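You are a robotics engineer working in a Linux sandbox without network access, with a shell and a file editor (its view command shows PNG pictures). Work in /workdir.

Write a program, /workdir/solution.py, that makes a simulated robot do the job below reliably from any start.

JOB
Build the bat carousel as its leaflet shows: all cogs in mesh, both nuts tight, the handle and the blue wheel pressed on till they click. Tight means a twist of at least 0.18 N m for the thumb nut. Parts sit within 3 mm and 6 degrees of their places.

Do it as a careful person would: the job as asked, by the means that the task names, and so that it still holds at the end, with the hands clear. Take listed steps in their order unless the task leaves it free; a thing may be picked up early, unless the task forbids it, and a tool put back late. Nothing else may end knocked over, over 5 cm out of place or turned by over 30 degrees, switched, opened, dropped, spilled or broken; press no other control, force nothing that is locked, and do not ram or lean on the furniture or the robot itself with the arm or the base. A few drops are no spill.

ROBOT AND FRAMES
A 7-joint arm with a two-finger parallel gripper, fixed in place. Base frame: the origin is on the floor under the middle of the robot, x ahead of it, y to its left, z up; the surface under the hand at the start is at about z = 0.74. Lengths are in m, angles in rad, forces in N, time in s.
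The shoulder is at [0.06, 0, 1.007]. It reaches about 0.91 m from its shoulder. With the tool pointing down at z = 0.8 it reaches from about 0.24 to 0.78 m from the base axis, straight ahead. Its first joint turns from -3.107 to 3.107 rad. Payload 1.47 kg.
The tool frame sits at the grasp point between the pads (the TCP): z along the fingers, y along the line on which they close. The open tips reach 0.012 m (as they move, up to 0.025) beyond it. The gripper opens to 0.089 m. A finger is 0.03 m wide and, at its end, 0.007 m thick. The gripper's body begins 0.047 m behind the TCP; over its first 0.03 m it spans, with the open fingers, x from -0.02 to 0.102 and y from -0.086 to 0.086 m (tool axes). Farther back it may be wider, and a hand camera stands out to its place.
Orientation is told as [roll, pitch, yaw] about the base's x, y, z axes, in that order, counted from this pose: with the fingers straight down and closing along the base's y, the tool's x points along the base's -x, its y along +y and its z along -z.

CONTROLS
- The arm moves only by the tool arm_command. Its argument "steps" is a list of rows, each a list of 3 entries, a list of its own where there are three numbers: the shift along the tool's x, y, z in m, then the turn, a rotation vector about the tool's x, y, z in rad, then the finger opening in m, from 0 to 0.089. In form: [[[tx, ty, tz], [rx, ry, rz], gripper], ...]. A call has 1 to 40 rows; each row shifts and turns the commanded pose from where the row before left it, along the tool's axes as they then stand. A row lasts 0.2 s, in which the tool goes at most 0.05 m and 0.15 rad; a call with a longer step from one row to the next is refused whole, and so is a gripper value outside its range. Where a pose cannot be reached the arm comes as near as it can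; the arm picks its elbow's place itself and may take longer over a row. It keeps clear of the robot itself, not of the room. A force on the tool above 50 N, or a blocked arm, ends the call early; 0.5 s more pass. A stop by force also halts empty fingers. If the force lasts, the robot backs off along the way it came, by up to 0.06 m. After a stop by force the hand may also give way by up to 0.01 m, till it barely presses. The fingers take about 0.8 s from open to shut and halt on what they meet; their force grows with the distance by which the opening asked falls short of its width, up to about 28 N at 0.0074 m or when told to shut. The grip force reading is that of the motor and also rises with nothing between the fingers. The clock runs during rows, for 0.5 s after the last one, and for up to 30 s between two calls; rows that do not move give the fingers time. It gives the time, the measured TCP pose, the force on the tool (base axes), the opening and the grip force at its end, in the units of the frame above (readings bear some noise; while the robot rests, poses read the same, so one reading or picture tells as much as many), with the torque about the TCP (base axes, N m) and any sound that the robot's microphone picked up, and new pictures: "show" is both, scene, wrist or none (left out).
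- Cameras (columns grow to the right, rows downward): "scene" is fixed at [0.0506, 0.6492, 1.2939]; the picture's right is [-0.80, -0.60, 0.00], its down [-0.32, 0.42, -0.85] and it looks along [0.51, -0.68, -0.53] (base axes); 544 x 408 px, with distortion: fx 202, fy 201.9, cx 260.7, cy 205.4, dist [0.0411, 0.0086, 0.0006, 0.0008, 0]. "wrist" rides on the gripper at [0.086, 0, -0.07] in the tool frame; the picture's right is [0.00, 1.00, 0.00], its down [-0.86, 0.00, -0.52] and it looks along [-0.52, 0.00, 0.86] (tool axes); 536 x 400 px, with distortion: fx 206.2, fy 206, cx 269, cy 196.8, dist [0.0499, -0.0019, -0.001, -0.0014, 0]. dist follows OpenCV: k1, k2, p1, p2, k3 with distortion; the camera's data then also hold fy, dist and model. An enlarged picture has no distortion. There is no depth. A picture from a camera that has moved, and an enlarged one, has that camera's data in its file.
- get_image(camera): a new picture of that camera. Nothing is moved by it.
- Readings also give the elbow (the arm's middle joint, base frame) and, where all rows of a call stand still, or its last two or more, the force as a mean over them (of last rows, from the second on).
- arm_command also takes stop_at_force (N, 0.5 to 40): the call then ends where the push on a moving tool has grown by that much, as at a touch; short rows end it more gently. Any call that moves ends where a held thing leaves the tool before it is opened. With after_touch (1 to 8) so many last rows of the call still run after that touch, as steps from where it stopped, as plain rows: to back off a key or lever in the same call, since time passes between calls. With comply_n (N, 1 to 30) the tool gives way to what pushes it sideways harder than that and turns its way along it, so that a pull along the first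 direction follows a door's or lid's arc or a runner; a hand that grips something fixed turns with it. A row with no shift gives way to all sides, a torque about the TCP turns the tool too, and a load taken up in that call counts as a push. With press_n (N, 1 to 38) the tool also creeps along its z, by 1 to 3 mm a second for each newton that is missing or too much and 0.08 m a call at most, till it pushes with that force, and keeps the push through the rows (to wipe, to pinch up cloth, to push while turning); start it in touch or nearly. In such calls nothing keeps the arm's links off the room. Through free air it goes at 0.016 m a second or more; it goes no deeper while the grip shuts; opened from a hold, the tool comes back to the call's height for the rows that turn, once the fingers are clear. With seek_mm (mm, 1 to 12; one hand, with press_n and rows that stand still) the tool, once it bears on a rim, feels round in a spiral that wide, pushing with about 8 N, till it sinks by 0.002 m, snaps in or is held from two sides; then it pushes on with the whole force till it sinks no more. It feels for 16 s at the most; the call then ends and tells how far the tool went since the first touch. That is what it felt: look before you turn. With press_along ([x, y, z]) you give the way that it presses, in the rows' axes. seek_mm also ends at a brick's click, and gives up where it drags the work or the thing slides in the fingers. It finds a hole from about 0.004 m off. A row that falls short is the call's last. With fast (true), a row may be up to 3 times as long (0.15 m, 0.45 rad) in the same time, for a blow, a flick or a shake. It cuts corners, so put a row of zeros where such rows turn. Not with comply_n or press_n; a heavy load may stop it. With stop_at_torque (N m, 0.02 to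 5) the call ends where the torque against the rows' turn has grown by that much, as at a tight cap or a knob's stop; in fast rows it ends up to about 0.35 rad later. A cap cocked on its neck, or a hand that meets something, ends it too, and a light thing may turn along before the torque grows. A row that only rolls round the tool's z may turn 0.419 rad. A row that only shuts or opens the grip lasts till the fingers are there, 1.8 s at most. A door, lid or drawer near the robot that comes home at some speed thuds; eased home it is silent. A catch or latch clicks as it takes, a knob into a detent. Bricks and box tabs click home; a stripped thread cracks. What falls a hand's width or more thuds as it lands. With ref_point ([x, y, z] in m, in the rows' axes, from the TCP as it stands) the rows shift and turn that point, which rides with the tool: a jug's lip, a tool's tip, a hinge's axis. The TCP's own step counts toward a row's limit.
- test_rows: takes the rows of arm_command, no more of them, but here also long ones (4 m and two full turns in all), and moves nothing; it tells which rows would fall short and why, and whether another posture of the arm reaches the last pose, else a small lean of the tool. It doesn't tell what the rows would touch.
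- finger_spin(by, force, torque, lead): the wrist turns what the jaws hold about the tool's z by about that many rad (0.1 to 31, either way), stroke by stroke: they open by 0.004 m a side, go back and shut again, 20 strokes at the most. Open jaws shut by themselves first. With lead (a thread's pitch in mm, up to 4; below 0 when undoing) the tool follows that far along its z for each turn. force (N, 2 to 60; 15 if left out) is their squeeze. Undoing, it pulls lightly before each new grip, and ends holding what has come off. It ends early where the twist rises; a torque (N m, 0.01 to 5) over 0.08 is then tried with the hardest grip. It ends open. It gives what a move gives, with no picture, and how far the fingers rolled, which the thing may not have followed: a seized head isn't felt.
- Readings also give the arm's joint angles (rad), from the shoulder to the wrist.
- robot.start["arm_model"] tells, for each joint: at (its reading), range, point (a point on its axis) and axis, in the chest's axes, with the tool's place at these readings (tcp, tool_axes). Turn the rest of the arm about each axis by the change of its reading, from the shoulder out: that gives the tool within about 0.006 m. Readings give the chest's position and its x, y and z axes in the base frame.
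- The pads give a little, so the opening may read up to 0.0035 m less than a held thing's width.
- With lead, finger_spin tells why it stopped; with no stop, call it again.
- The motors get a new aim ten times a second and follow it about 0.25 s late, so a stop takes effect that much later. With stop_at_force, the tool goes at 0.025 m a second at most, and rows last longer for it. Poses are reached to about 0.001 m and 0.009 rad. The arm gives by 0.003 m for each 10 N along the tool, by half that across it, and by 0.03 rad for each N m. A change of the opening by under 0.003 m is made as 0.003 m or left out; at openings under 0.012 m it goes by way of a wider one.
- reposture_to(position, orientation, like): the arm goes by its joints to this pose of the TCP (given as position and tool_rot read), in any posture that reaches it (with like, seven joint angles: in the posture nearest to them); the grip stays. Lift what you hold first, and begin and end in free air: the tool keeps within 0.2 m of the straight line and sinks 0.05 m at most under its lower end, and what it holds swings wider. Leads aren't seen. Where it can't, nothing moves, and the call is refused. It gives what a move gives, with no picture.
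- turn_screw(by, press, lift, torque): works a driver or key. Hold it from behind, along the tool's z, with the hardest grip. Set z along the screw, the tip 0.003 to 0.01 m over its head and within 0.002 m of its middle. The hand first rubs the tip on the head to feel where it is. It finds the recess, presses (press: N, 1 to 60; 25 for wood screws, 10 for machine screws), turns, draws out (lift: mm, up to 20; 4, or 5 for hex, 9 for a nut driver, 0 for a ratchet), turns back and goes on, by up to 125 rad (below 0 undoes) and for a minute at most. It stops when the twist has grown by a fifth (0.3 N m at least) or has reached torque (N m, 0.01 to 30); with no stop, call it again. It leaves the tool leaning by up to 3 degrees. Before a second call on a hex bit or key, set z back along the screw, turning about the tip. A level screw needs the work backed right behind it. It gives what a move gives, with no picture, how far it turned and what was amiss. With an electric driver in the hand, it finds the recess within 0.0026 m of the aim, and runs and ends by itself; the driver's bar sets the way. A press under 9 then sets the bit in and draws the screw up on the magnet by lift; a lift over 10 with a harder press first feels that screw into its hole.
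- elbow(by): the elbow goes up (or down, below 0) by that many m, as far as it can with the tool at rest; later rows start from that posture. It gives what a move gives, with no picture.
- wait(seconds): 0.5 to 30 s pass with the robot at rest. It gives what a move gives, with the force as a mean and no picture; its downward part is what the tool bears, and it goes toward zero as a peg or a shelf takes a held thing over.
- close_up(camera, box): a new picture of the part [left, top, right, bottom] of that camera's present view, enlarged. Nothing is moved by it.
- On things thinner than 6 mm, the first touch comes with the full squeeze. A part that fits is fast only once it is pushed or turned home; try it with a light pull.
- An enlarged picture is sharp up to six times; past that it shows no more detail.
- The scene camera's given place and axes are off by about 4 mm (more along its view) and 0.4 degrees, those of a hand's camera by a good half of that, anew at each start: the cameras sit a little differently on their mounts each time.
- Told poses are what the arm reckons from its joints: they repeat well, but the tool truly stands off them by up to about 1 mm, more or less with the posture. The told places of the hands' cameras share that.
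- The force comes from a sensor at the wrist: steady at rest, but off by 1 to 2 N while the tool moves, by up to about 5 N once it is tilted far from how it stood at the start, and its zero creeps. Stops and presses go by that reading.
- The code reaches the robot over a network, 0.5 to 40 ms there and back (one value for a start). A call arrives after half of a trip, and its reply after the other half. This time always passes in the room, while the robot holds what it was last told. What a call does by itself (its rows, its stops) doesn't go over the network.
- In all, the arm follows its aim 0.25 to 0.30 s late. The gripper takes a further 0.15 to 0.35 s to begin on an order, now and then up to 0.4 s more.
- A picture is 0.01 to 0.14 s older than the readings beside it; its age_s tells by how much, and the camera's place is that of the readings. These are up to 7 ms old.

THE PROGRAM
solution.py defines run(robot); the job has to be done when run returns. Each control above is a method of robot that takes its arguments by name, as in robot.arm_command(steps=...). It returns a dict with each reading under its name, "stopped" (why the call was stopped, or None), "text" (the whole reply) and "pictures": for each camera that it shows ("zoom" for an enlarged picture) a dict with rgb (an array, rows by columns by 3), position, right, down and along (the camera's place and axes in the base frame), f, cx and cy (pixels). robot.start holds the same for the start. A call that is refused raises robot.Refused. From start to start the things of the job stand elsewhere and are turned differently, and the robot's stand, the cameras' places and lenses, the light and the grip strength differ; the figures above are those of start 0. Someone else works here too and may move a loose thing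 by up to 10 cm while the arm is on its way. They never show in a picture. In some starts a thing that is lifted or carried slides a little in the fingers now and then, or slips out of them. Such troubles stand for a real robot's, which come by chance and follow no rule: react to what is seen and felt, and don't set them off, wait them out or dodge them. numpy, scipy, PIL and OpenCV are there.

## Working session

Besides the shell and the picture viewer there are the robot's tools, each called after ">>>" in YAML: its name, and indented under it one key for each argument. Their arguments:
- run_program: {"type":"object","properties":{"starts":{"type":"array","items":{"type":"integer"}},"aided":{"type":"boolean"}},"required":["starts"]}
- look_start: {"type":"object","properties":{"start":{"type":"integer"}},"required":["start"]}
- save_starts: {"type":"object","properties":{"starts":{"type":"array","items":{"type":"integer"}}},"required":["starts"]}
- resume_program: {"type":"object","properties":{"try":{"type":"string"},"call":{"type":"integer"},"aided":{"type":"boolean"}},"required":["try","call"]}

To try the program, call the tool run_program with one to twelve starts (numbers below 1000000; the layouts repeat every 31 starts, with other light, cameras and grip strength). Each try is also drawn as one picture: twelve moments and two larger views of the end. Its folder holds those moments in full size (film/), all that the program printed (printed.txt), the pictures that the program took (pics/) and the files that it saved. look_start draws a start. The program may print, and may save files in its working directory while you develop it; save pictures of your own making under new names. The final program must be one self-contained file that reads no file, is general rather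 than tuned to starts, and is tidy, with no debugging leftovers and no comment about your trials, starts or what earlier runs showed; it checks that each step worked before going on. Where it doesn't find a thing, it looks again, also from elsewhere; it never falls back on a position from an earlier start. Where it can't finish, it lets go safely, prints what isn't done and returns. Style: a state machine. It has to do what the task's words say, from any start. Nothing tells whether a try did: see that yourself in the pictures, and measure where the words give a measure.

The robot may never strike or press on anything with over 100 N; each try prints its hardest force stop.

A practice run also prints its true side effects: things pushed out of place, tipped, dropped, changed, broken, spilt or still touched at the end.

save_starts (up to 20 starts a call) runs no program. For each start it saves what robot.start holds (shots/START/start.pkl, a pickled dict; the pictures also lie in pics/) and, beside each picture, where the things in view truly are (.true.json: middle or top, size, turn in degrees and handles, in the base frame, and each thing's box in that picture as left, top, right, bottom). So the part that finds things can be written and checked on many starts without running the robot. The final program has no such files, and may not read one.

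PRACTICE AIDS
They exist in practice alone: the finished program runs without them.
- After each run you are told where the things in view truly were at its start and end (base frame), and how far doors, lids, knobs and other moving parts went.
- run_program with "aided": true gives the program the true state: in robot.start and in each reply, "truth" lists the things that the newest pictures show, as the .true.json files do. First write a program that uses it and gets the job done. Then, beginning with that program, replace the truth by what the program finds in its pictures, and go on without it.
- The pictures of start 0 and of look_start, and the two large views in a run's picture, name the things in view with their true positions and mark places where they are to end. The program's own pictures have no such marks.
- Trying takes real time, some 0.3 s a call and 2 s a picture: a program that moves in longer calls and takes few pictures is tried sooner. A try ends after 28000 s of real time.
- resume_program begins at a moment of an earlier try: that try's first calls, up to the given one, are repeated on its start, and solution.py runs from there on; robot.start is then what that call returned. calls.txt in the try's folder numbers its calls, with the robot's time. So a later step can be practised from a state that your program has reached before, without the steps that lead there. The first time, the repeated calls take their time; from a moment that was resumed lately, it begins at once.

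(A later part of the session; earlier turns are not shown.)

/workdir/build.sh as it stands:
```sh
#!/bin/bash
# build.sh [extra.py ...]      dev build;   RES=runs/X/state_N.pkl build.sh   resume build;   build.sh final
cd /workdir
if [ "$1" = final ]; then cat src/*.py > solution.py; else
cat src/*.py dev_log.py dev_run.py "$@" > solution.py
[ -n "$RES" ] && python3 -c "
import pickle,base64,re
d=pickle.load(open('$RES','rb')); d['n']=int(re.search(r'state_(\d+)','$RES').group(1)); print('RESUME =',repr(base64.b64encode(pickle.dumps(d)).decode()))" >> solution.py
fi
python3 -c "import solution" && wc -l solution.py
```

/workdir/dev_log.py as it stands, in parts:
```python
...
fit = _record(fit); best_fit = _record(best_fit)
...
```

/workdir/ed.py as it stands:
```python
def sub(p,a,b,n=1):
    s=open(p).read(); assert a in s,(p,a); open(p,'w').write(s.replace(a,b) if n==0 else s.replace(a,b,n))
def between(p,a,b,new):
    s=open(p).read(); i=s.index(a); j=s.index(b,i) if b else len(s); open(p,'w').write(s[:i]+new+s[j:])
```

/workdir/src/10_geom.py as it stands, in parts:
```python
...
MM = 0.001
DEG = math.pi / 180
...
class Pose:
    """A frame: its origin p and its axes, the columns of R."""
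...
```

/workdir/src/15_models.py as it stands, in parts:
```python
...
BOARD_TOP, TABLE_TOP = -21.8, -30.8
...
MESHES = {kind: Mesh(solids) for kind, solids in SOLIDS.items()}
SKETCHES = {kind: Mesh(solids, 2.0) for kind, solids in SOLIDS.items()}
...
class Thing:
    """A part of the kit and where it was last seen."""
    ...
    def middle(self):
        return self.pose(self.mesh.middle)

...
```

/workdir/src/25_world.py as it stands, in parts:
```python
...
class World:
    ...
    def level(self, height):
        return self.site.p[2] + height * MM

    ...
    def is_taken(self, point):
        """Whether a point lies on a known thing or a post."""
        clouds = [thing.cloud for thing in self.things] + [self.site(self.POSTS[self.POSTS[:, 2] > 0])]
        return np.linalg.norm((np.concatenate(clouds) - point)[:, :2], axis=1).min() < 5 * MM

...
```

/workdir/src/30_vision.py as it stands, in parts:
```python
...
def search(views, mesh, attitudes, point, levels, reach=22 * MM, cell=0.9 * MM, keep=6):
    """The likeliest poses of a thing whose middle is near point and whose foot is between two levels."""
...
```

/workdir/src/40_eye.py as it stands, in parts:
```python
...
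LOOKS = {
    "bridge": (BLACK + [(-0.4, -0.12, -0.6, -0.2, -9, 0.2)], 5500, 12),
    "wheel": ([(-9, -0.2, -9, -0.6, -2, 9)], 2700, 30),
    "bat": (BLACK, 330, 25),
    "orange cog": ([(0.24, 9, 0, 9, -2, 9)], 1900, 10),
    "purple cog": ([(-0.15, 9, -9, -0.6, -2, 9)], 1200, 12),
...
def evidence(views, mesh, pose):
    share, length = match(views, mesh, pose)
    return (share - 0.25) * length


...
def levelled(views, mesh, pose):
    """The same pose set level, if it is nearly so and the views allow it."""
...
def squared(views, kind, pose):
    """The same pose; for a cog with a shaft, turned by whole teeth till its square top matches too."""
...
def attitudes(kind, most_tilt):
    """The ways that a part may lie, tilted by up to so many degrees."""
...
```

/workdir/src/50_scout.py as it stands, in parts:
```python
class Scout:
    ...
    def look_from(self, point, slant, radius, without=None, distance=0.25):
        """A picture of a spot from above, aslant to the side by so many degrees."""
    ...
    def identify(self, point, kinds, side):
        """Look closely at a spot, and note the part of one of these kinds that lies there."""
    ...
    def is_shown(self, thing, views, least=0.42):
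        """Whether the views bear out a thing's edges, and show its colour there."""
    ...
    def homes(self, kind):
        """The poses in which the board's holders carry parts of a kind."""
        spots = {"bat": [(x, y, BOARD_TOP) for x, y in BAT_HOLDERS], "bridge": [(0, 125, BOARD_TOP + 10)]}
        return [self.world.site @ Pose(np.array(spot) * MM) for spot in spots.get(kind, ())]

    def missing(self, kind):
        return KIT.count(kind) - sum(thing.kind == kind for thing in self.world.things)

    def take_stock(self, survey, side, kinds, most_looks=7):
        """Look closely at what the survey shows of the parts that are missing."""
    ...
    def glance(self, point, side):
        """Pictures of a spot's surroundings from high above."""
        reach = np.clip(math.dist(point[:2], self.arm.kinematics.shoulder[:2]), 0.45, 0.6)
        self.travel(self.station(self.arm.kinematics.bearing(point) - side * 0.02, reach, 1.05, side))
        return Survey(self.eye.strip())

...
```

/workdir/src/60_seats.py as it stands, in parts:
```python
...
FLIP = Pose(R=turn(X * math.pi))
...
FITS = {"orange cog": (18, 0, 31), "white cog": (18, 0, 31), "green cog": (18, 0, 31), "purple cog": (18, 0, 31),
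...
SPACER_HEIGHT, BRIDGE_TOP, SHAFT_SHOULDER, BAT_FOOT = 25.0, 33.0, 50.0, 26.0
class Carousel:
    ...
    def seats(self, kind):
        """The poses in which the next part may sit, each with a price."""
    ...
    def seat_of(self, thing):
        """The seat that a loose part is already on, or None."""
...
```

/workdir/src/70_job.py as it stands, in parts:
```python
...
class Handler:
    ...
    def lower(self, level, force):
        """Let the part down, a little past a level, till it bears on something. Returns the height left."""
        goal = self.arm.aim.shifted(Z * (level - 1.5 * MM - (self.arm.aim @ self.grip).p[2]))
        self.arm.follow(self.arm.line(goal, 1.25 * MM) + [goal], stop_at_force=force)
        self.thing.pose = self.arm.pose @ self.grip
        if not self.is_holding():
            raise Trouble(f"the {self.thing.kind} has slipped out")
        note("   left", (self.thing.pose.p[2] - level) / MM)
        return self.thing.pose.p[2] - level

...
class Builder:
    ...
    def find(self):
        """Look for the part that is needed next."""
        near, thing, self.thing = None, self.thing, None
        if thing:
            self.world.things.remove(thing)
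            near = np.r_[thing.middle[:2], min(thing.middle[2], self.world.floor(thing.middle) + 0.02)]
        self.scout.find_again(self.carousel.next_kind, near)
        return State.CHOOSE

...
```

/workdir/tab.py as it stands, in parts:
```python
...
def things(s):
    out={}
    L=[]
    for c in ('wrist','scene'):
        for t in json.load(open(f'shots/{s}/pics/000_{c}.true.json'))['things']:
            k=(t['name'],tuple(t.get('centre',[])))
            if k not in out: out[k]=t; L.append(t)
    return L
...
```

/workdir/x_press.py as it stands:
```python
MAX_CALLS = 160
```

```bash
cd /workdir && cat src/50_scout.py src/60_seats.py dev_log.py dev_run.py ed.py lg.py st.py
```

```text
class Scout:
    """Moves the hand about to find the plinth and the parts."""

    def __init__(self, arm):
        self.arm, self.eye = arm, Eye(arm)
        self.world = self.planner = self.board = None

    def travel(self, goal, opening=WIDE_OPEN, held=None, load=None):
        """Go to a pose in free air; with nothing held, the fingers take the opening on the way."""
        widest = self.arm.gap if held else max(opening, self.arm.gap)
        if not self.arm.glide(self.planner.way(goal, widest, held, load), None if held else opening):
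            raise Trouble("the arm was stopped on its way")
        if abs(self.arm.joints[2]) > 0.6:
            self.arm.call("elbow", by=0.1)

    def station(self, bearing, reach, height, side):
        """A pose from which the camera looks down and to the side."""
        place = self.arm.kinematics.shoulder[:2] + reach * np.array([math.cos(bearing), math.sin(bearing)])
        return Pose(np.r_[place, height], tool_axes(bearing + side * math.pi / 2))

    def sweep(self, side, reach=0.52):
        """Pictures of the whole table from high above."""
        stations = [self.station(b * DEG + (1 - side) * 0.08, reach, 1.05, side) for b in range(-55, 66, 20)]
        if math.dist(self.arm.aim.p, stations[0].p) > math.dist(self.arm.aim.p, stations[-1].p):
            stations.reverse()
        if self.world is None:
            self.arm.reposture(stations[len(stations) // 2])
        else:
            self.travel(stations[0])
        views = []
        for station in stations:
            self.arm.glide(self.arm.between(self.arm.aim, station), WIDE_OPEN)
            views += self.eye.strip()
        return Survey(views)

    def find_site(self, survey):
        """Find the plinth, and from it the camera's error on its mount and the rest of the fixed things."""
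        for guess in survey.plinth_guesses(0.74 - TABLE_TOP * MM):
            starts = [guess.shifted(np.array([x, y, 0]) * MM) for x in (-5, 5) for y in (-5, 5)]
            site = best_fit(survey.views, PLINTH, starts, (8, 5, 3, 2), (20, 20, 1, 0.1, 0.1, 5))
            if match(survey.views, PLINTH, site)[0] > 0.15 and self.calibrate(site):
                break
        else:
            return False
        for view in survey.views:
            view.camera = view.told @ self.eye.lens
        self.board = survey.board_tint(site)
        self.world.leaflet = survey.leaflet(self.world.site)
        self.world.clutter = survey.clutter(self.world, self.board)
        return True

    def calibrate(self, site):
        """Look at the plinth from all sides."""
        views = []
        for heading, lean in ((90, X * 17), (90, -Y * 28), (180, -Y * 28), (180, Y * 17), (270, Y * 23), (270, -X * 17)):
            R = tool_axes(heading * DEG, lean * DEG)
            self.arm.glide(self.arm.between(self.arm.aim, Pose(site.p + Z * 0.04 - R @ (0.02, 0, 0.115), R)))
            views += [self.eye.look(site((x, 0, 0.015)), 0.055) for x in (-0.07, 0.07)]
        site, lens = calibrate(views, PLINTH, site, self.eye.lens)
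        if match(views, PLINTH, site)[0] < 0.3:
            self.arm.glide(self.arm.between(self.arm.aim, self.station(0, 0.5, 1.05, 1)))
            return False
        self.eye.lens, self.world = lens, World(Pose(site.p, turn(Z * site.heading)))
        self.planner = Planner(self.arm, self.world)
        return True

    def vantage(self, point, ray, distance):
        """An easy pose from which the camera sees a point along a ray, clear of the fingers."""
        sight = CAMERA_MOUNT.R @ turn(X * 9 * DEG) @ Z
        axes = turn(ray * ROUND[:, None] * DEG) @ swing(sight, ray)
        places = point - ray * distance - axes @ CAMERA_MOUNT.p
        poses = [Pose(*pose) for pose in zip(places, axes)]
        costs = self.planner.awkwardness(places, axes) + [0.25 * turned(self.arm.aim, pose) for pose in poses]
        cloud, hand = self.world.cloud(), Hand.at(WIDE_OPEN)
        for k in np.argsort(costs):
            if self.world.is_free(poses[k], hand, cloud, 20 * MM) and self.planner.reaches([poses[k]]):
                return poses[k]
        return None

    def look_from(self, point, slant, radius, without=None, distance=0.25):
        """A picture of a spot from above, aslant to the side by so many degrees."""
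        bearing = self.arm.kinematics.bearing(point)
        outward = np.clip((math.dist(point[:2], self.arm.kinematics.shoulder[:2]) - 0.55) * 1.6, -0.15, 0.45)
        for more, farther in itertools.product((0, 0.2, 0.4), (0, 0.05, 0.1)):
            ray = turn(Z * bearing) @ unit(np.array([math.tan(outward + more), math.tan(slant * DEG), -1]))
            pose = self.vantage(point, ray, distance + farther)
            if pose:
                self.travel(pose)
                return self.eye.look(point, radius, self.world.screens(without))
        raise Trouble("no place to look from")

    def identify(self, point, kinds, side):
        """Look closely at a spot, and note the part of one of these kinds that lies there."""
        radius = max(MESHES[kind].radius for kind in kinds)
        views = [self.look_from(point, slant * side, radius + 25 * MM) for slant in (-8, 34)]
        cloud = self.world.cloud()
        near = cloud[np.linalg.norm((cloud - point)[:, :2], axis=1) < radius + 10 * MM]
        floor = max(self.world.floor(point), self.world.level(BOARD_TOP))
        for top in sorted({floor, near[:, 2].max(initial=floor)}):
            found = []
            for kind in kinds:
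                ways = attitudes(kind, {"bridge": 0, "spacer": 90}.get(kind, 180))
                starts = search(views, SKETCHES[kind], ways, point, (self.world.level(TABLE_TOP), top))
                starts += [home for home in self.homes(kind) if math.dist(home.p[:2], point[:2]) < 0.025]
                found += [Thing(kind, fit(views, MESHES[kind], start)) for start in starts]
            found = sorted(filter(self.world.can_rest, found), key=lambda t: -evidence(views, t.mesh, t.pose))
            for thing in found[:3]:
                thing.pose = squared(views, thing.kind, levelled(views, thing.mesh, thing.pose))
                if self.is_shown(thing, views):
                    self.world.things.append(thing)
                    return

    def is_shown(self, thing, views, least=0.42):
        """Whether the views bear out a thing's edges, and show its colour there."""
        shares = []
        for view in views:
            points = thing.cloud[::3]
            mask = cv2.dilate(tinted(tints(view.rgb) - self.board, LOOKS[thing.kind][0]), np.ones((3, 3)))
            shares.append(np.sum(sample(view, mask, points)[1] > 0) / len(points))
        share, length = match(views, thing.mesh, thing.pose)
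        return share > least and length > 25 and max(shares) > 0.08

    def refit(self, thing, starts, slack):
        """Look at a part from where the hand is, and correct its pose. Tells whether it is there."""
        view = self.eye.look(starts[0](thing.mesh.middle), thing.mesh.radius + 7 * MM, self.world.screens(thing))
        seen = Thing(thing.kind, best_fit([view], thing.mesh, starts, (2, 1, 0.5), slack))
        if not self.is_shown(seen, [view]):
            return False
        thing.pose = seen.pose
        return True

    def homes(self, kind):
        """The poses in which the board's holders carry parts of a kind."""
        spots = {"bat": [(x, y, BOARD_TOP) for x, y in BAT_HOLDERS], "bridge": [(0, 125, BOARD_TOP + 10)]}
        return [self.world.site @ Pose(np.array(spot) * MM) for spot in spots.get(kind, ())]

    def missing(self, kind):
        return KIT.count(kind) - sum(thing.kind == kind for thing in self.world.things)

    def take_stock(self, survey, side, kinds, most_looks=7):
        """Look closely at what the survey shows of the parts that are missing."""
        for kind in kinds:
            homes = [home(MESHES[kind].middle) for home in self.homes(kind)]
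            tried = []
            while self.missing(kind) and len(tried) < most_looks:
                points = [point for point in homes if not self.world.is_taken(point)]
                points += survey.sightings(kind, self.world, self.board)
                points = [point for point in points if all(math.dist(point, other) > 0.015 for other in tried)]
                if not points:
                    break
                tried.append(points[0])
                self.identify(points[0], [k for k in LOOKS if LOOKS[k][0] is LOOKS[kind][0] and self.missing(k)], side)

    def glance(self, point, side):
        """Pictures of a spot's surroundings from high above."""
        reach = np.clip(math.dist(point[:2], self.arm.kinematics.shoulder[:2]), 0.45, 0.6)
        self.travel(self.station(self.arm.kinematics.bearing(point) - side * 0.02, reach, 1.05, side))
        return Survey(self.eye.strip())

    def find_again(self, kind, near):
        """Look for a part that isn't where it was: round about that spot, then all over the table."""
        wanted = self.missing(kind)
        if near is not None:
            self.take_stock(self.glance(near, 1), 1, [kind], 2)
            if self.missing(kind) == wanted:
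                self.identify(near, [kind], 1)
        for side, reach in ((-1, 0.52), (1, 0.6)):
            if self.missing(kind) == wanted:
                self.take_stock(self.sweep(side, reach), side, [kind])
        if self.missing(kind) == wanted:
            raise Trouble(f"the {kind} isn't found")


# ---------------------------------------------------------------- where the parts go

FLIP = Pose(R=turn(X * math.pi))
# For each part: how far it slides onto its seat, and how much of that is left once it bears on its thread
# or its catch, in mm; and how far the hand may lean as it is put on, in degrees.
FITS = {"orange cog": (18, 0, 31), "white cog": (18, 0, 31), "green cog": (18, 0, 31), "purple cog": (18, 0, 31),
        "spacer": (45, 0, 24), "bridge": (36.2, 0, 16), "nut": (12, 7.5, 31),
        "handle": (10, 3, 31), "wheel": (10, 3, 31), "bat": (12, 0, 31)}
PUSH_POINTS = {"handle": (-1.5, 0, 14), "wheel": (0, 0, 38)}
SPACER_HEIGHT, BRIDGE_TOP, SHAFT_SHOULDER, BAT_FOOT = 25.0, 33.0, 50.0, 26.0


class Carousel:
    """The parts that have been put on, and the seats of the next one."""

    def __init__(self, world):
        self.world, self.parts = world, []

    @property
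    def next_kind(self):
        return KIT[len(self.parts)] if len(self.parts) < len(KIT) else None

    def all_of(self, kind):
        return [part for part in self.parts if part.kind == kind]

    def base(self, kind):
        """The turning part that a part meshes with or sits on, if any."""
        if kind in TEETH:
            return self.parts[-1] if self.parts else None
        return next(iter(self.all_of({**SHAFTS, "bat": "wheel"}.get(kind))), None)

    def move(self, site):
        """The plinth has play in its guides, and takes all its parts along."""
        for part in self.parts:
            part.pose = site @ self.world.site.inverse() @ part.pose
        self.world.site = site

    def turn(self, base, pose):
        for bat in self.all_of("bat") if base.kind == "wheel" else ():
            bat.pose = pose @ base.pose.inverse() @ bat.pose
        base.pose = pose

    def upright(self, x, z, heading=0.0):
        return (self.world.site @ Pose((x * MM, 0, z * MM))).spun(heading)

    def heading(self, thing):
        return (self.world.site.inverse() @ thing.pose).heading

    def seats(self, kind):
        """The poses in which the next part may sit, each with a price."""
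        base = self.base(kind)
        if kind == "orange cog":
            return [(self.upright(PINS[kind], WASHER, k * math.pi / 8), 0.4 * (k % 4 > 0)) for k in range(16)]
        if kind in TEETH:
            offset = wrap(self.heading(base), 2 * math.pi / TEETH[base.kind]) * TEETH[base.kind]
            headings = math.pi + (math.pi - offset + 2 * math.pi * np.arange(TEETH[kind])) / TEETH[kind]
            return [(self.upright(PINS[kind], WASHER, heading), 0) for heading in headings]
        if kind == "bridge":
            return [(self.upright(0, SPACER_HEIGHT, heading), 0) for heading in (0, math.pi)]
        if kind in SHAFTS:
            shoulder = Pose(base.pose.p + Z * SHAFT_SHOULDER * MM, self.world.site.R)
            headings = self.heading(base) + np.arange(4) * math.pi / 2
            return [(shoulder.spun(a), math.cos(a) + 1 if kind == "handle" else 0) for a in headings]
        if kind == "bat":
            holes = [base.pose.spun(a) @ Pose(np.array([WHEEL_HOLE_RADIUS, 0, BAT_FOOT]) * MM) for a in WHEEL_HOLES]
            poses = [hole.spun(way * math.pi / 2) for hole in holes for way in (-1, 1)]
        else:
            height = BRIDGE_TOP if kind == "nut" else 0
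            poses = [pose for x in STUDS for pose in upright_poses(kind, self.upright(x, height).p)]
        return [(pose, 0) for pose in poses
                if all(math.dist(pose.p[:2], part.pose.p[:2]) > 15 * MM for part in self.all_of(kind))]

    def seat_of(self, thing):
        """The seat that a loose part is already on, or None."""
        upright = thing.pose.tilt < 5 * DEG or thing.kind == "spacer" and thing.pose.tilt > 175 * DEG
        for seat, _ in self.seats(thing.kind):
            x, y, z = (thing.middle - seat(thing.mesh.middle)) / MM
            if upright and math.hypot(x, y) < 3 and -3 < z < FITS[thing.kind][1] + 2.5:
                return seat
        return None


def upright_poses(kind, foot):
    """The poses in which a part stands upright on a spot."""
    poses = [Pose(foot).spun(a * DEG) for a in ROUND]
    if kind == "spacer":
        poses += [pose.shifted(Z * SPACER_HEIGHT * MM) @ FLIP for pose in poses]
    return poses


def side_poses(kind, spot):
    """The poses in which a part rests on its side on a spot."""
    mesh = MESHES[kind]
    rolls = {"handle": (-6.5, 186.5), "bat": (0, 180), "nut": (15,)}.get(kind, (0,))
    tilt = {"orange cog": 113, "purple cog": 107}.get(kind, 90)
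    poses = []
    for roll, heading in itertools.product(rolls, ROUND[::2]):
        R = turn(Z * heading * DEG) @ turn(X * tilt * DEG) @ turn(Z * roll * DEG)
        poses.append(Pose(spot - R @ mesh.middle - Z * ((mesh.corners - mesh.middle) @ R[2]).min(), R))
    return poses


# ---- dev only
import pickle, time as _time
MAX_CALLS = 800
class Logged:
    def __init__(s, robot):
        s._r = robot; s.start = robot.start; s.Refused = robot.Refused; s.f = open('log.txt', 'w'); s.n = s.count = 0; s.last = robot.start
    def note(s, *a):
        print(*a, file=s.f, flush=True)
    def __getattr__(s, name):
        def call(**k):
            s.n += 1; s.count += 1
            if s.count > MAX_CALLS: raise SystemExit('dev call cap')
            brief = {a: (len(v) if a == 'steps' else np.round(v, 4).tolist() if isinstance(v, (list, float)) else v) for a, v in k.items()}
            if 'steps' in k: brief['sum'] = (np.sum([r[0] for r in k['steps']], 0) * 1000).round(1).tolist(); brief['g'] = round(k['steps'][-1][2] * 1000, 1)
            try: r = getattr(s._r, name)(**k)
            except s.Refused as e:
                s.n -= 1; s.note('   REFUSED', name, brief, e); raise
            s.last = r
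            if name in ('close_up', 'get_image'): return r
            known = ('time_s', 'position', 'tool_rot', 'force:', 'wrist_torque', 'finger_gap', 'grip_force', 'joint angles', 'elbow:', 'chest')
            extra = ' | '.join(l for l in r['text'].split('\n') if not l.startswith(known + ('joints allow', 'mean force', 'truth')) and l.strip())
            s.note(f'   #{s.n}', name.replace('arm_command', 'arm'), str(brief).replace("'", ''), '->', r.get('position'), 'F', r.get('force'), 'gap', r.get('finger_gap'), 'j', np.round(r.get('joint angles', [0] * 7), 1)[[2, 5, 6]], extra)
            return r
        return call

import os
VIEWS = []; LOG = [None]
def note(*a):
    LOG[0].note(*[np.round(x, 2) if isinstance(x, (float, np.ndarray, np.floating)) else x for x in a])
def flush_views(keep=2):
    while len(VIEWS) > keep:
        v = VIEWS.pop(0)
        if not v.drawn and v.n > 0 and False: continue
        im = v.rgb[:, :, ::-1].copy()
        for m, p in v.drawn.values():
            for u in v.edges(m, p)[1]: cv2.circle(im, tuple(int(a) for a in u * 16), 10, (255, 255, 0), -1, cv2.LINE_AA, 4)
        cv2.putText(im, str(v.n), (4, 18), 0, 0.6, (255, 255, 255), 2)
        cv2.imwrite(f'ov_{v.n:04d}.jpg', im)
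_frame = Eye.frame
def frame(self, *a, **k):
    flush_views(14); v = _frame(self, *a, **k); v.drawn = {}; v.n = LOG[0].n; VIEWS.append(v); return v
Eye.frame = frame
def _record(f):
    def g(views, mesh, *a, **k):
        p = f(views, mesh, *a, **k)
        for v in views:
            if hasattr(v, 'drawn'): v.drawn[id(mesh)] = (mesh, p)
        return p
    return g
fit = _record(fit); best_fit = _record(best_fit)
def fmt(p):
    return f'[{p.p[0]/MM:.1f} {p.p[1]/MM:.1f} {p.p[2]/MM:.1f}] tilt {p.tilt/DEG:.1f} head {p.heading/DEG:.1f}'
NAMES = {'spacer': 'spacer pillar', 'bridge': 'bridge bar', 'bat': 'flying bat', 'nut': 'thumb nut', 'handle': 'winding handle', 'wheel': 'bat wheel'}
def true_off(thing):
    T = [t for t in LOG[0].last.get('truth') or [] if t['name'] == NAMES.get(thing.kind, thing.kind)]
    if not T: return ''
    t = min(T, key=lambda t: math.dist(t['centre'], thing.middle))
    return f"true {np.round((t['centre'] - thing.middle) / MM).astype(int).tolist()} tilt {t.get('tilt')} yaw {wrap(t.get('yaw', 0) - thing.pose.heading / DEG, 360):.0f}"
_shown = Scout.is_shown
def is_shown(self, thing, views, *a, **k):
    ok = _shown(self, thing, views, *a, **k)
    note('  shown' if ok else '  NOT shown', thing.kind, fmt(self.world.site.inverse() @ thing.pose), '%.2f/%.0f' % match(views, thing.mesh, thing.pose), 'pic', views[-1].n, true_off(thing))
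    return ok
Scout.is_shown = is_shown

STOP_AT = ()
import traceback
def dump(b, tag):
    W = b.world
    if W is None: return
    P = lambda p: None if p is None else (p.p, p.R)
    pickle.dump(dict(site=P(W.site), leaf=P(W.leaflet), clutter=W.clutter, things=[(t.kind, P(t.pose), t in b.carousel.parts) for t in W.things],
        parts=[W.things.index(t) for t in b.carousel.parts], lens=P(b.scout.eye.lens), board=b.scout.board, aim=P(b.arm.aim), error=P(b.arm.error), opening=b.arm.opening,
        start={k: (v if k != 'pictures' else {'wrist': {a: (c if a != 'rgb' else np.zeros((400, 536, 0))) for a, c in v['wrist'].items()}}) for k, v in b.start.items() if k != 'truth'}), open(f'state_{tag}.pkl', 'wb'))
def restore(robot, blob):
    import base64
    d = pickle.loads(base64.b64decode(blob)); now = robot.start; robot.start = d['start']; robot.n = d.get('n', 0)
    b = Builder(robot); b.start = d['start']; b.arm.reply = now; b.arm.aim = Pose(*d['aim']); b.arm.error = Pose(*d['error']); b.arm.opening = d['opening']
    W = b.world = b.scout.world = World(Pose(*d['site'])); W.leaflet = Pose(*d['leaf']); W.clutter = d['clutter']
    for k, p, f in d['things']: W.things.append(Thing(k, Pose(*p))); W.things[-1].fitted = f
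    b.planner = b.scout.planner = Planner(b.arm, W); b.carousel = Carousel(W); b.carousel.parts = [W.things[i] for i in d['parts']]
    b.handler = Handler(b.scout); b.scout.eye.lens = Pose(*d['lens']); b.scout.board = d['board']
    return b
def _trace(name):
    f = getattr(Builder, name)
    def g(self):
        if name == 'choose': dump(self, f'{LOG[0].n:04d}')
        t0 = _time.process_time()
        if name not in ('choose', 'tick_off'): note(f'== {name} {self.thing.kind if self.thing else ""} (after call {LOG[0].n})')
        try: r = f(self)
        except Trouble as e:
            note('TROUBLE', e)
            if str(e) == 'stop': EXPERIMENT(self); raise SystemExit('stop')
            raise
        if name == 'choose' and r is State.PICK:
            p = self.plan; a, c = self.thing.pose @ p.hold, p.place @ p.hold
            note(f'== choose (call {LOG[0].n}) {self.thing.kind} direct={self.direct} w{p.width/MM:.0f} open{p.opening/MM:.0f} cost {p.cost:.2f} lean {180-a.tilt/DEG:.0f}->{180-c.tilt/DEG:.0f} tip', p.hold([0, 0, tip_reach(p.width)]) / MM, f'cpu {_time.process_time()-t0:.1f}')
        return r
    setattr(Builder, name, g)
for _s in State:
    if hasattr(Builder, _s.value): _trace(_s.value)
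RESUME = None
def truth(b, *names):
    r = b.arm.robot.get_image(camera="wrist")
    for t in r.get("truth", []):
        if any(n in t["name"] for n in names) and math.dist(t["centre"][:2], b.arm.pose.p[:2]) < 0.09: note("   truth", t["name"], np.round(b.world.site.local(t["centre"]) / MM, 1), "yaw", t.get("yaw"), "tilt", t.get("tilt"))
def where(b): note("  at", fmt(b.world.site.inverse() @ b.arm.pose @ b.handler.grip), "torque", b.arm.reply["wrist_torque"])
def EXPERIMENT(b): pass
def run(robot):
    robot = LOG[0] = Logged(robot); t0 = _time.process_time(); b = None
    try:
        if RESUME: b = restore(robot, RESUME); b.run(State.CHOOSE)
        else: b = Builder(robot); b.start = robot.start; b.run()
    except (Exception, SystemExit):
        note(traceback.format_exc()); print(traceback.format_exc()[-400:])
    finally:
        flush_views(0); print('parts', len(b.carousel.parts) if b and b.carousel else 0, 'cpu', round(_time.process_time() - t0))
def sub(p,a,b,n=1):
    s=open(p).read(); assert a in s,(p,a); open(p,'w').write(s.replace(a,b) if n==0 else s.replace(a,b,n))
def between(p,a,b,new):
    s=open(p).read(); i=s.index(a); j=s.index(b,i) if b else len(s); open(p,'w').write(s[:i]+new+s[j:])
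import sys,re,glob
# lg.py run [from [to]] [-c]  (-c: no call lines)
a=[x for x in sys.argv[1:] if x!='-c']; L=open(glob.glob(f'runs/{a[0]}*/log.txt')[0]).read().split('\n'); on=len(a)<2
for l in L:
    if not on and re.search(a[1],l): on=True
    elif on and len(a)>2 and re.search(a[2],l): break
    if not on or re.match(r'(position|tool_rot|joint|elbow|chest|time_s|force|mean force|wrist_torque|finger_gap|grip_force)',l): continue
    if '-c' in sys.argv and l.startswith('   #') and not re.search('stopped|sound|reach|REFUS',l): continue
    l=re.sub('the force on the tool changed by.*?asked','FORCE',l); l=re.sub('; the commanded pose now[^|]*','',l); l=re.sub(r'press_along: \[.*?\], ','',l); l=re.sub(r' j \[.*?\]','',l)
    l=l.replace('the tool went since the first touch:','went').replace('stop_at_force','saf').replace('steps: ','n')
    print(l[:240])
from vt import *
class Fake:
    def __init__(s, start): s.start = start
def note(*a): print(*a)
def fmt(p): return f'[{p.p[0]/MM:.1f} {p.p[1]/MM:.1f} {p.p[2]/MM:.1f}] tilt {p.tilt/DEG:.1f} head {p.heading/DEG:.1f}'
def state(path):
    d = pickle.load(open(path, 'rb')); b = Builder(Fake(d['start'])); b.arm.aim = Pose(*d['aim'])
    W = b.world = b.scout.world = World(Pose(*d['site'])); W.leaflet = Pose(*d['leaf']); W.clutter = d['clutter']
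    for k, p, f in d['things']: W.things.append(Thing(k, Pose(*p))); W.things[-1].fitted = f
    b.planner = b.scout.planner = Planner(b.arm, W); b.carousel = Carousel(W); b.handler = Handler(b.scout); b.carousel.parts = [W.things[i] for i in d['parts']]
    return b
```

```bash
cd /workdir && cat > e1.py <<'EOF'
from ed import *
between('src/60_seats.py', '    def seat_of(self, thing):', '\n\ndef upright_poses', '''    def seat_of(self, thing):
        """The seat that a loose part is already on, or None."""
        pose = thing.pose
        if thing.kind == "spacer" and pose.tilt > 90 * DEG:
            pose = pose @ Pose(Z * SPACER_HEIGHT * MM) @ FLIP
        rest = FITS[thing.kind][1]
        for seat, _ in self.seats(thing.kind):
            x, y, z = (pose.p - seat.p) / MM
            if pose.tilt < (13 if rest else 6) * DEG and math.hypot(x, y) < 3 and -3 < z < rest + 2.5:
                return seat
        return None
''')
sub('src/70_job.py', 'level - 1.5 * MM - (self.arm.aim', 'level - 3 * MM - (self.arm.aim')
sub('src/70_job.py', '''            near = np.r_[thing.middle[:2], min(thing.middle[2], self.world.floor(thing.middle) + 0.02)]
''', '''            near = thing.middle
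''')
between('src/50_scout.py', '    def identify(self, point, kinds, side):', '    def is_shown', '''    def identify(self, point, kinds, side):
        """Look closely at a spot, and note the part of one of these kinds that lies there. Tells whether one does."""
        radius = max(MESHES[kind].radius for kind in kinds)
        views = [self.look_from(point, slant * side, radius + 25 * MM) for slant in (-8, 34)]
        floor = max(self.world.floor(point), self.world.level(BOARD_TOP))
        found = []
        for kind in kinds:
            ways = attitudes(kind, {"bridge": 0, "spacer": 90}.get(kind, 180))
            levels = (max(self.world.level(TABLE_TOP), point[2] - 0.045), max(floor, point[2] - 5 * MM))
            starts = search(views, SKETCHES[kind], ways, point, levels)
            starts += [home for home in self.homes(kind) if math.dist(home.p[:2], point[:2]) < 0.025]
            found += [Thing(kind, fit(views, MESHES[kind], start)) for start in starts]
        for thing in sorted(filter(self.world.can_rest, found), key=lambda t: -evidence(views, t.mesh, t.pose))[:3]:
            thing.pose = squared(views, thing.kind, levelled(views, thing.mesh, thing.pose))
            if self.is_shown(thing, views, 0.5):
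                self.world.things.append(thing)
                return True
        return False

    def examine(self, point, kinds, side):
        """Identify a part that lies at a spot on the floor, or else on top of what stands there."""
        if self.identify(point, kinds, side):
            return
        cloud = self.world.cloud()
        top = cloud[np.linalg.norm((cloud - point)[:, :2], axis=1) < 0.03, 2].max(initial=0)
        if top > point[2]:
            self.identify(np.r_[point[:2], top], kinds, side)

''')
sub('src/50_scout.py', 'self.identify(points[0], [k for', 'self.examine(points[0], [k for')
between('src/50_scout.py', '        wanted = self.missing(kind)\n', '        for side, reach in', '''        wanted = self.missing(kind)
        if near is not None and self.world.is_taken(near) and self.identify(near, [kind], 1):
            return
        if near is not None:
            self.take_stock(self.glance(near, 1), 1, [kind], 2)
            if self.missing(kind) == wanted:
                self.examine(np.r_[near[:2], self.world.floor(near) + LOOKS[kind][2] * MM], [kind], 1)
''')
EOF
python3 e1.py && echo "MAX_CALLS = 260" > x_press.py && RES=runs/019_start0/state_0291.pkl ./build.sh x_press.py
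```

```text
1999 solution.py
```

>>> resume_program:
  try: "019_start0"
  call: 291
  aided: true

```text
start 0: the program ran to its end; ended at 1126 s after 113 calls; force stops 0; side effects: none; picture: runs/022_start0/film.png
truly, at the start (base frame, m): orange cog middle [0.683, 0.315, 0.776], turned 32.0 degrees; white cog middle [0.381, 0.181, 0.751], turned -121.0 degrees; green cog middle [0.497, 0.354, 0.751], turned -109.0 degrees; purple cog middle [0.74, -0.011, 0.779], turned 132.0 degrees; spacer pillar middle [0.738, 0.233, 0.761], turned -136.0 degrees; spacer pillar middle [0.714, 0.046, 0.761], turned 85.0 degrees; bridge bar middle [0.668, -0.03, 0.763], turned -90.0 degrees; flying bat middle [0.693, -0.19, 0.772], turned -90.0 degrees; flying bat middle [0.693, -0.322, 0.772], turned -90.0 degrees; thumb nut middle [0.483, -0.342, 0.756], turned -102.0 degrees; thumb nut middle [0.46, -0.215, 0.751], turned 88.0 degrees; winding handle middle [0.751, -0.173, 0.757], turned 3.0 degrees; bat wheel middle [0.564, -0.258, 0.768], turned -70.0 degrees; carousel plinth middle [0.543, -0.03, 0.782], turned -90.0 degrees; bat carousel board middle [0.618, -0.03, 0.75], turned -90.0 degrees
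truly, at the end (base frame, m): orange cog middle [0.545, 0.028, 0.802], turned 21.0 degrees; white cog middle [0.545, -0.012, 0.783], turned 180.0 degrees; green cog middle [0.545, -0.048, 0.783], turned -141.0 degrees; purple cog middle [0.545, -0.087, 0.802], turned 134.0 degrees; spacer pillar middle [0.546, 0.075, 0.783], turned 164.0 degrees; bridge bar middle [0.545, -0.029, 0.8], turned -90.0 degrees; thumb nut middle [0.545, 0.075, 0.811], turned 160.0 degrees; winding handle middle [0.535, 0.024, 0.837], turned 21.0 degrees; bat wheel middle [0.566, -0.258, 0.768], turned -70.0 degrees; carousel plinth middle [0.545, -0.03, 0.782], turned -90.0 degrees; bat carousel board middle [0.62, -0.03, 0.75], turned -90.0 degrees; bat carousel leaflet middle [0.898, -0.032, 0.873], turned -90.0 degrees
Not done: handle, wheel, bat, bat, bat
parts 9 cpu 10
```

```bash
cd /workdir && python3 lg.py 022 | cut -c1-260 | head -150
```

```text
== choose (call 291) handle direct=False w38 open52 cost 2.49 lean 1->1 tip [10.93  5.56 10.  ] cpu 7.2
== pick handle (after call 291)
   #292 arm {n14, sum: [144.2, -263.7, 51.7], g: 52.3} -> [0.7505, -0.1694, 0.8199] F [-1.6, -0.2, -0.6] gap 0.052 
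  shown handle [129.7 215.0 -12.5] tilt 90.0 head -80.6 0.76/196 pic 293 true [0, 1, 0] tilt 90 yaw 173
   #294 arm {n5, sum: [-0.5, -1.3, 14.1], g: 52.3} -> [0.7517, -0.1692, 0.8054] F [-1.5, -0.5, -0.6] gap 0.052 
   #295 arm {n12, saf: 5, sum: [-0.2, 0.1, 29.8], g: 52.3} -> [0.751, -0.1685, 0.7758] F [-1.4, -0.6, -0.8] gap 0.052 
   #296 arm {n2, sum: [0.0, 0.0, 0.0], g: 26.3} -> [0.751, -0.1684, 0.7759] F [-1.3, -0.6, -0.4] gap 0.0384 
   #297 arm {n4, saf: 12, sum: [-0.0, 0.3, -15.0], g: 26.3} -> [0.7511, -0.1682, 0.791] F [-1.4, -0.3, -1.3] gap 0.0384 
   #298 arm {n6, sum: [-0.0, 0.7, -35.0], g: 26.3} -> [0.7511, -0.1686, 0.8258] F [-1.3, -0.5, -1.4] gap 0.0384 
grip kept [0.07 0.11 0.08] [ 0.16  0.71 -0.25]
  shown handle [129.9 214.9 37.3] tilt 89.8 head -80.3 0.73/198 pic 299 true [0, 2, 0] tilt 90 yaw 173
== set_down handle (after call 299)
   #300 arm {n17, sum: [-390.6, 200.7, 32.2], g: 26.3} -> [0.5342, 0.2157, 0.7978] F [-1.6, -0.6, -1.3] gap 0.0384 
   #301 arm {n25, saf: 2, sum: [0.4, -0.3, 29.2], g: 26.3} -> [0.5333, 0.216, 0.7763] F [-1.6, -0.5, -0.3] gap 0.0384 stopped in row 20: FORCE
   left 4.64
   #302 arm {n2, sum: [0.0, 0.0, 0.0], g: 44.4} -> [0.5333, 0.216, 0.7763] F [-1.3, -0.4, -0.9] gap 0.0439 
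   #303 arm {n8, sum: [0.0, 0.0, -45.0], g: 44.4} -> [0.5342, 0.2156, 0.8217] F [-1.5, -0.2, -0.8] gap 0.0439 
  shown handle [-255.7 -0.4 -12.7] tilt 90.4 head -84.0 0.82/197 pic 304 true [0, 1, 0] tilt 90 yaw 174
== choose (call 304) handle direct=True w38 open52 cost 9.47 lean 30->60 tip [ 9.85 -3.24  0.34] cpu 0.2
== pick handle (after call 304)
   #305 arm {n29, sum: [1.1, 14.9, -5.0], g: 52.3} -> [0.5328, 0.1915, 0.8202] F [-1.2, -0.6, -0.4] gap 0.052 
  shown handle [-256.2 -0.5 -12.8] tilt 90.0 head -83.8 0.83/218 pic 306 true [0, 1, 0] tilt 90 yaw 174
   #307 arm {n5, sum: [0.8, 0.7, 15.7], g: 52.3} -> [0.534, 0.1998, 0.8075] F [-1.2, -0.8, -0.7] gap 0.052 
   #308 arm {n13, saf: 5, sum: [-0.3, -0.3, 30.2], g: 52.3} -> [0.5336, 0.2146, 0.7817] F [-1.5, -0.7, -0.8] gap 0.052 
   #309 arm {n2, sum: [0.0, 0.0, 0.0], g: 26.3} -> [0.5337, 0.2146, 0.7818] F [-1.5, -0.8, -0.4] gap 0.0384 
   #310 arm {n4, saf: 12, sum: [7.5, -0.1, -13.0], g: 26.3} -> [0.5335, 0.2145, 0.796] F [-1.3, -0.4, -1.0] gap 0.0384 
   #311 arm {n6, sum: [17.5, -0.3, -30.3], g: 26.3} -> [0.5338, 0.2146, 0.8306] F [-1.4, -0.4, -0.9] gap 0.0384 
grip kept [ 0.33 -0.08 -0.01] [ 0.35 -0.43  0.07]
  shown handle [-256.6 0.1 36.1] tilt 89.5 head -84.0 0.78/213 pic 312 true [1, 0, 0] tilt 90 yaw 174
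== put_on handle (after call 312)
   #313 arm {n20, sum: [-118.2, 11.9, -8.0], g: 26.3} -> [0.5381, 0.0524, 0.873] F [-1.3, -0.5, -0.9] gap 0.0384 
grip kept [-0.03  0.01  0.  ] [-0.11 -0.26 -0.23]
  shown handle [-57.1 0.7 89.6] tilt 0.5 head -90.2 0.83/213 pic 314 true [0, 0, 0] tilt 1 yaw -180
site change [-1.54 -0.14 -0.06] -0.05 [  0.64 244.08]
base change [-0.6  -0.03  0.02] -0.7 [  0.62 192.18]
   square [0.56 0.7  0.49 0.57]
   #317 arm {n8, sum: [15.6, -10.8, 14.1], g: 26.3} -> [0.5275, 0.0474, 0.8525] F [-1.1, -0.5, -0.8] gap 0.0384 
   #318 arm {n1, sum: [4.5, -0.2, 2.3], g: 26.3} -> [0.5273, 0.0484, 0.8474] F [-1.4, -0.7, -0.8] gap 0.0384 
   #319 arm {n12, saf: 4, sum: [11.2, -0.0, 6.6], g: 26.3} -> [0.5274, 0.0474, 0.8358] F [-1.5, -0.5, 2.1] gap 0.0384 
   left -1.56
   #320 arm {n2, sum: [0.0, 0.0, 0.0], g: 44.4} -> [0.5269, 0.0476, 0.8344] F [-1.4, -0.5, -0.8] gap 0.0444 
   #321 arm {n8, sum: [0.0, -0.0, -45.0], g: 44.4} -> [0.517, 0.085, 0.8577] F [-1.2, -0.9, -0.8] gap 0.0444 
== check handle (after call 321)
  shown handle [-56.8 0.3 53.4] tilt 5.0 head -68.7 0.83/203 pic 322 true [0, 1, 0] tilt 6 yaw -180
== press handle (after call 322)
   #323 arm {n33, sum: [-10.1, 48.5, -6.4], g: 0.0} -> [0.5443, 0.028, 0.9071] F [-1.3, -0.6, -1.0] gap 0.0 
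   #324 arm {n2, sum: [0.0, 0.0, 0.0], g: 0.0} -> [0.5443, 0.028, 0.9071] F [-1.2, -0.6, -0.9] gap 0.0 
   #325 arm {n5, sum: [0.7, 2.0, 17.2], g: 0.0} -> [0.5425, 0.0261, 0.8903] F [-1.1, -0.6, -0.7] gap 0.0 
   #326 arm {n13, saf: 5, sum: [-0.2, -0.1, 30.2], g: 0.0} -> [0.5429, 0.0269, 0.8613] F [-1.0, -0.8, 1.6] gap 0.0 
   tip z 65.91
   #327 arm {n6, press_n: 20, sum: [0.0, 0.0, 0.0], g: 0.0} -> [0.5462, 0.0274, 0.8597] F [-4.4, -1.0, 20.7] gap 0.0 heard: snap
   tip z 64.31
   #328 arm {n6, press_n: 30, sum: [0.0, 0.0, 0.0], g: 0.0} -> [0.5468, 0.0273, 0.8597] F [-7.8, -0.6, 29.3] gap 0.0 
   tip z 64.32
   #329 arm {n6, press_n: 38, sum: [0.0, 0.0, 0.0], g: 0.0} -> [0.5473, 0.0274, 0.8597] F [-12.4, -0.9, 38.4] gap 0.0 
   tip z 64.32
   #330 arm {n8, sum: [-0.0, 0.0, -45.0], g: 0.0} -> [0.5423, 0.0268, 0.8819] F [-1.1, -0.4, -0.8] gap 0.0 
  shown handle [-57.2 1.0 52.0] tilt 3.9 head -70.3 0.56/175 pic 331 true [1, 0, 0] tilt 0 yaw -178
== press handle (after call 331)
   #332 arm {n5, sum: [-1.0, -0.8, -12.5], g: 0.0} -> [0.5427, 0.0275, 0.8942] F [-1.2, -0.3, -0.5] gap 0.0 
   #333 arm {n2, sum: [0.0, 0.0, 0.0], g: 0.0} -> [0.5426, 0.0275, 0.8941] F [-1.2, -0.3, -0.6] gap 0.0 
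   #334 arm {n5, sum: [0.1, -1.0, 12.2], g: 0.0} -> [0.5437, 0.028, 0.8816] F [-1.3, -0.7, -0.4] gap 0.0 
   #335 arm {n11, saf: 5, sum: [0.1, -0.5, 26.9], g: 0.0} -> [0.5445, 0.0285, 0.8603] F [-1.3, -0.5, -0.1] gap 0.0 stopped in row 10: FORCE
   tip z 65.55
   #336 arm {n6, press_n: 20, sum: [0.0, 0.0, 0.0], g: 0.0} -> [0.5463, 0.0288, 0.8598] F [-8.8, -0.6, 20.3] gap 0.0 
   tip z 65.04
   #337 arm {n6, press_n: 30, sum: [0.0, 0.0, 0.0], g: 0.0} -> [0.5466, 0.0288, 0.8597] F [-13.3, -0.7, 29.4] gap 0.0 
   tip z 64.94
   #338 arm {n6, press_n: 38, sum: [0.0, 0.0, 0.0], g: 0.0} -> [0.5473, 0.0287, 0.8597] F [-18.0, -1.1, 38.7] gap 0.0 
   tip z 64.94
   #339 arm {n8, sum: [0.0, 0.0, -45.0], g: 0.0} -> [0.5447, 0.0291, 0.8833] F [-1.3, -0.6, -0.5] gap 0.0 
  shown handle [-57.0 0.8 51.1] tilt 2.1 head -69.5 0.71/177 pic 340 true [1, 1, 1] tilt 0 yaw -179
== press handle (after call 340)
   #341 arm {n5, sum: [0.3, 1.6, -11.0], g: 0.0} -> [0.5432, 0.0281, 0.8944] F [-1.3, -0.5, -0.6] gap 0.0 
   #342 arm {n2, sum: [0.0, 0.0, 0.0], g: 0.0} -> [0.5431, 0.028, 0.8943] F [-1.3, -0.5, -0.6] gap 0.0 
   #343 arm {n5, sum: [0.2, -0.6, 12.7], g: 0.0} -> [0.5437, 0.0278, 0.8818] F [-1.4, -0.9, -0.1] gap 0.0 
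   #344 arm {n12, saf: 5, sum: [-0.0, -0.4, 27.4], g: 0.0} -> [0.5447, 0.0282, 0.8604] F [-1.6, -0.8, -0.2] gap 0.0 stopped in row 11: FORCE
   tip z 65.58
   #345 arm {n6, press_n: 20, sum: [0.0, 0.0, 0.0], g: 0.0} -> [0.5467, 0.0286, 0.8601] F [-8.4, -0.8, 20.2] gap 0.0 
   tip z 65.28
   #346 arm {n6, press_n: 30, sum: [0.0, 0.0, 0.0], g: 0.0} -> [0.547, 0.0287, 0.86] F [-13.4, -1.1, 29.6] gap 0.0 
   tip z 65.18
   #347 arm {n6, press_n: 38, sum: [0.0, 0.0, 0.0], g: 0.0} -> [0.5471, 0.0286, 0.86] F [-16.5, -0.7, 38.2] gap 0.0 
   tip z 65.18
   #348 arm {n8, sum: [0.0, 0.0, -45.0], g: 0.0} -> [0.5447, 0.0281, 0.8825] F [-1.1, -0.6, -0.9] gap 0.0 
  shown handle [-57.0 0.7 51.2] tilt 1.3 head -69.2 0.75/176 pic 349 true [1, 1, 0] tilt 0 yaw -179
== press handle (after call 349)
   #350 arm {n5, sum: [-0.1, 0.6, -11.5], g: 0.0} -> [0.5437, 0.0278, 0.894] F [-1.1, -0.2, -0.6] gap 0.0 
   #351 arm {n2, sum: [0.0, 0.0, 0.0], g: 0.0} -> [0.5437, 0.0278, 0.894] F [-1.0, -0.2, -0.7] gap 0.0 
   #352 arm {n5, sum: [0.1, -0.7, 12.4], g: 0.0} -> [0.5446, 0.028, 0.8822] F [-1.4, -0.4, -0.3] gap 0.0 
   #353 arm {n12, saf: 5, sum: [-0.0, -0.3, 27.5], g: 0.0} -> [0.5457, 0.0287, 0.8602] F [-1.1, -0.4, 0.1] gap 0.0 stopped in row 11: FORCE
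   tip z 65.2
   #354 arm {n6, press_n: 20, sum: [0.0, 0.0, 0.0], g: 0.0} -> [0.5476, 0.0289, 0.8598] F [-7.7, -0.7, 20.1] gap 0.0 
   tip z 64.79
   #355 arm {n6, press_n: 30, sum: [0.0, 0.0, 0.0], g: 0.0} -> [0.5478, 0.0289, 0.8597] F [-12.7, -1.1, 29.5] gap 0.0 
   tip z 64.69
   #356 arm {n6, press_n: 38, sum: [0.0, 0.0, 0.0], g: 0.0} -> [0.548, 0.0289, 0.8596] F [-17.2, -1.4, 38.8] gap 0.0 
   tip z 64.59
   #357 arm {n8, sum: [0.0, -0.0, -45.0], g: 0.0} -> [0.5457, 0.0281, 0.8838] F [-1.3, -0.6, -0.9] gap 0.0 
  shown handle [-56.9 1.1 51.4] tilt 0.9 head -68.9 0.75/178 pic 358 true [0, 1, 0] tilt 0 yaw -179
== press handle (after call 358)
   #359 arm {n5, sum: [0.0, 1.3, -11.3], g: 0.0} -> [0.5447, 0.0274, 0.8946] F [-1.2, -0.4, -0.8] gap 0.0 
   #360 arm {n2, sum: [0.0, 0.0, 0.0], g: 0.0} -> [0.5446, 0.0274, 0.8945] F [-1.2, -0.4, -0.8] gap 0.0 
   #361 arm {n5, sum: [-0.1, -0.4, 12.6], g: 0.0} -> [0.5445, 0.0277, 0.8822] F [-1.1, -0.5, -0.3] gap 0.0 
   #362 arm {n12, saf: 5, sum: [0.1, -0.4, 27.4], g: 0.0} -> [0.546, 0.0285, 0.8601] F [-1.4, -0.4, 0.2] gap 0.0 stopped in row 11: FORCE
   tip z 65.01
   #363 arm {n6, press_n: 20, sum: [0.0, 0.0, 0.0], g: 0.0} -> [0.5475, 0.0288, 0.8599] F [-8.4, -1.0, 19.9] gap 0.0 
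   tip z 64.81
   #364 arm {n6, press_n: 30, sum: [0.0, 0.0, 0.0], g: 0.0} -> [0.5478, 0.0288, 0.8598] F [-13.3, -1.2, 29.4] gap 0.0 
   tip z 64.7
   #365 arm {n6, press_n: 38, sum: [0.0, 0.0, 0.0], g: 0.0} -> [0.548, 0.0288, 0.8597] F [-18.1, -1.6, 38.5] gap 0.0 
   tip z 64.6
   #366 arm {n8, sum: [-0.0, 0.0, -45.0], g: 0.0} -> [0.5453, 0.0281, 0.8826] F [-1.0, -0.3, -0.7] gap 0.0 
  shown handle [-56.7 1.0 51.7] tilt 0.8 head -68.9 0.76/177 pic 367 true [1, 1, 0] tilt 0 yaw -179
== press handle (after call 367)
   #368 arm {n5, sum: [-0.0, 1.0, -12.1], g: 0.0} -> [0.5442, 0.0275, 0.8949] F [-1.2, -0.4, -0.6] gap 0.0 
   #369 arm {n2, sum: [0.0, 0.0, 0.0], g: 0.0} -> [0.5442, 0.0275, 0.8949] F [-1.3, -0.4, -0.6] gap 0.0 
   #370 arm {n5, sum: [0.0, -0.7, 12.6], g: 0.0} -> [0.545, 0.0277, 0.8825] F [-1.4, -0.5, -0.3] gap 0.0 
   #371 arm {n12, saf: 5, sum: [-0.0, -0.3, 27.4], g: 0.0} -> [0.546, 0.0281, 0.8602] F [-1.5, -0.4, 0.1] gap 0.0 stopped in row 11: FORCE
   tip z 65.1
   #372 arm {n6, press_n: 20, sum: [0.0, 0.0, 0.0], g: 0.0} -> [0.5481, 0.0284, 0.8601] F [-8.2, -0.7, 19.7] gap 0.0 
   tip z 65.0
   #373 arm {n6, press_n: 30, sum: [0.0, 0.0, 0.0], g: 0.0} -> [0.5484, 0.0285, 0.86] F [-13.6, -1.0, 29.7] gap 0.0 
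   tip z 64.9
   #374 arm {n6, press_n: 38, sum: [0.0, 0.0, 0.0], g: 0.0} -> [0.5485, 0.0284, 0.8599] F [-16.7, -0.6, 38.1] gap 0.0 
   tip z 64.79
   #375 arm {n8, sum: [0.0, 0.0, -45.0], g: 0.0} -> [0.5461, 0.0276, 0.8827] F [-1.1, -0.5, -0.9] gap 0.0 
  shown handle [-56.7 1.4 51.7] tilt 0.8 head -69.0 0.77/177 pic 376 true [1, 1, 0] tilt 0 yaw -179
== press handle (after call 376)
   #377 arm {n5, sum: [-0.5, 1.6, -11.8], g: 0.0} -> [0.544, 0.0278, 0.8952] F [-1.3, -0.6, -0.8] gap 0.0 
   #378 arm {n2, sum: [0.0, 0.0, 0.0], g: 0.0} -> [0.5439, 0.0277, 0.895] F [-1.3, -0.6, -0.7] gap 0.0 
   #379 arm {n5, sum: [0.3, -0.7, 12.8], g: 0.0} -> [0.5448, 0.0279, 0.8823] F [-1.1, -0.3, -0.7] gap 0.0 
   #380 arm {n12, saf: 5, sum: [0.2, -0.3, 27.4], g: 0.0} -> [0.5459, 0.0277, 0.8603] F [-1.5, -0.8, 0.2] gap 0.0 stopped in row 11: FORCE
   tip z 65.41
   #381 arm {n6, press_n: 20, sum: [0.0, 0.0, 0.0], g: 0.0} -> [0.5483, 0.0281, 0.8599] F [-8.1, -0.6, 19.8] gap 0.0 
   tip z 65.0
   #382 arm {n6, press_n: 30, sum: [0.0, 0.0, 0.0], g: 0.0} -> [0.5486, 0.0281, 0.8598] F [-13.7, -1.0, 30.9] gap 0.0 
   tip z 64.9
   #383 arm {n6, press_n: 38, sum: [0.0, 0.0, 0.0], g: 0.0} -> [0.5487, 0.028, 0.8597] F [-16.3, -0.5, 37.9] gap 0.0 
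   tip z 64.8
   #384 arm {n8, sum: [0.0, 0.0, -45.0], g: 0.0} -> [0.546, 0.0278, 0.8827] F [-1.6, -0.5, -0.7] gap 0.0 
  shown handle [-56.8 1.5 51.7] tilt 0.6 head -68.8 0.77/176 pic 385 true [1, 1, 0] tilt 0 yaw -179
== press handle (after call 385)
   #386 arm {n5, sum: [-0.6, 1.0, -12.3], g: 0.0} -> [0.5448, 0.028, 0.895] F [-1.4, -0.4, -0.9] gap 0.0 
   #387 arm {n2, sum: [0.0, 0.0, 0.0], g: 0.0} -> [0.5447, 0.0279, 0.8948] F [-1.4, -0.4, -0.9] gap 0.0 
   #388 arm {n5, sum: [0.2, -0.5, 12.5], g: 0.0} -> [0.5451, 0.0278, 0.8826] F [-1.1, -0.6, -0.4] gap 0.0 
   #389 arm {n12, saf: 5, sum: [0.1, -0.4, 27.3], g: 0.0} -> [0.5462, 0.0276, 0.8602] F [-1.2, -0.5, 0.0] gap 0.0 stopped in row 11: FORCE
   tip z 64.88
   #390 arm {n6, press_n: 20, sum: [0.0, 0.0, 0.0], g: 0.0} -> [0.5482, 0.0279, 0.8599] F [-8.6, -0.5, 19.9] gap 0.0 
   tip z 64.57
```

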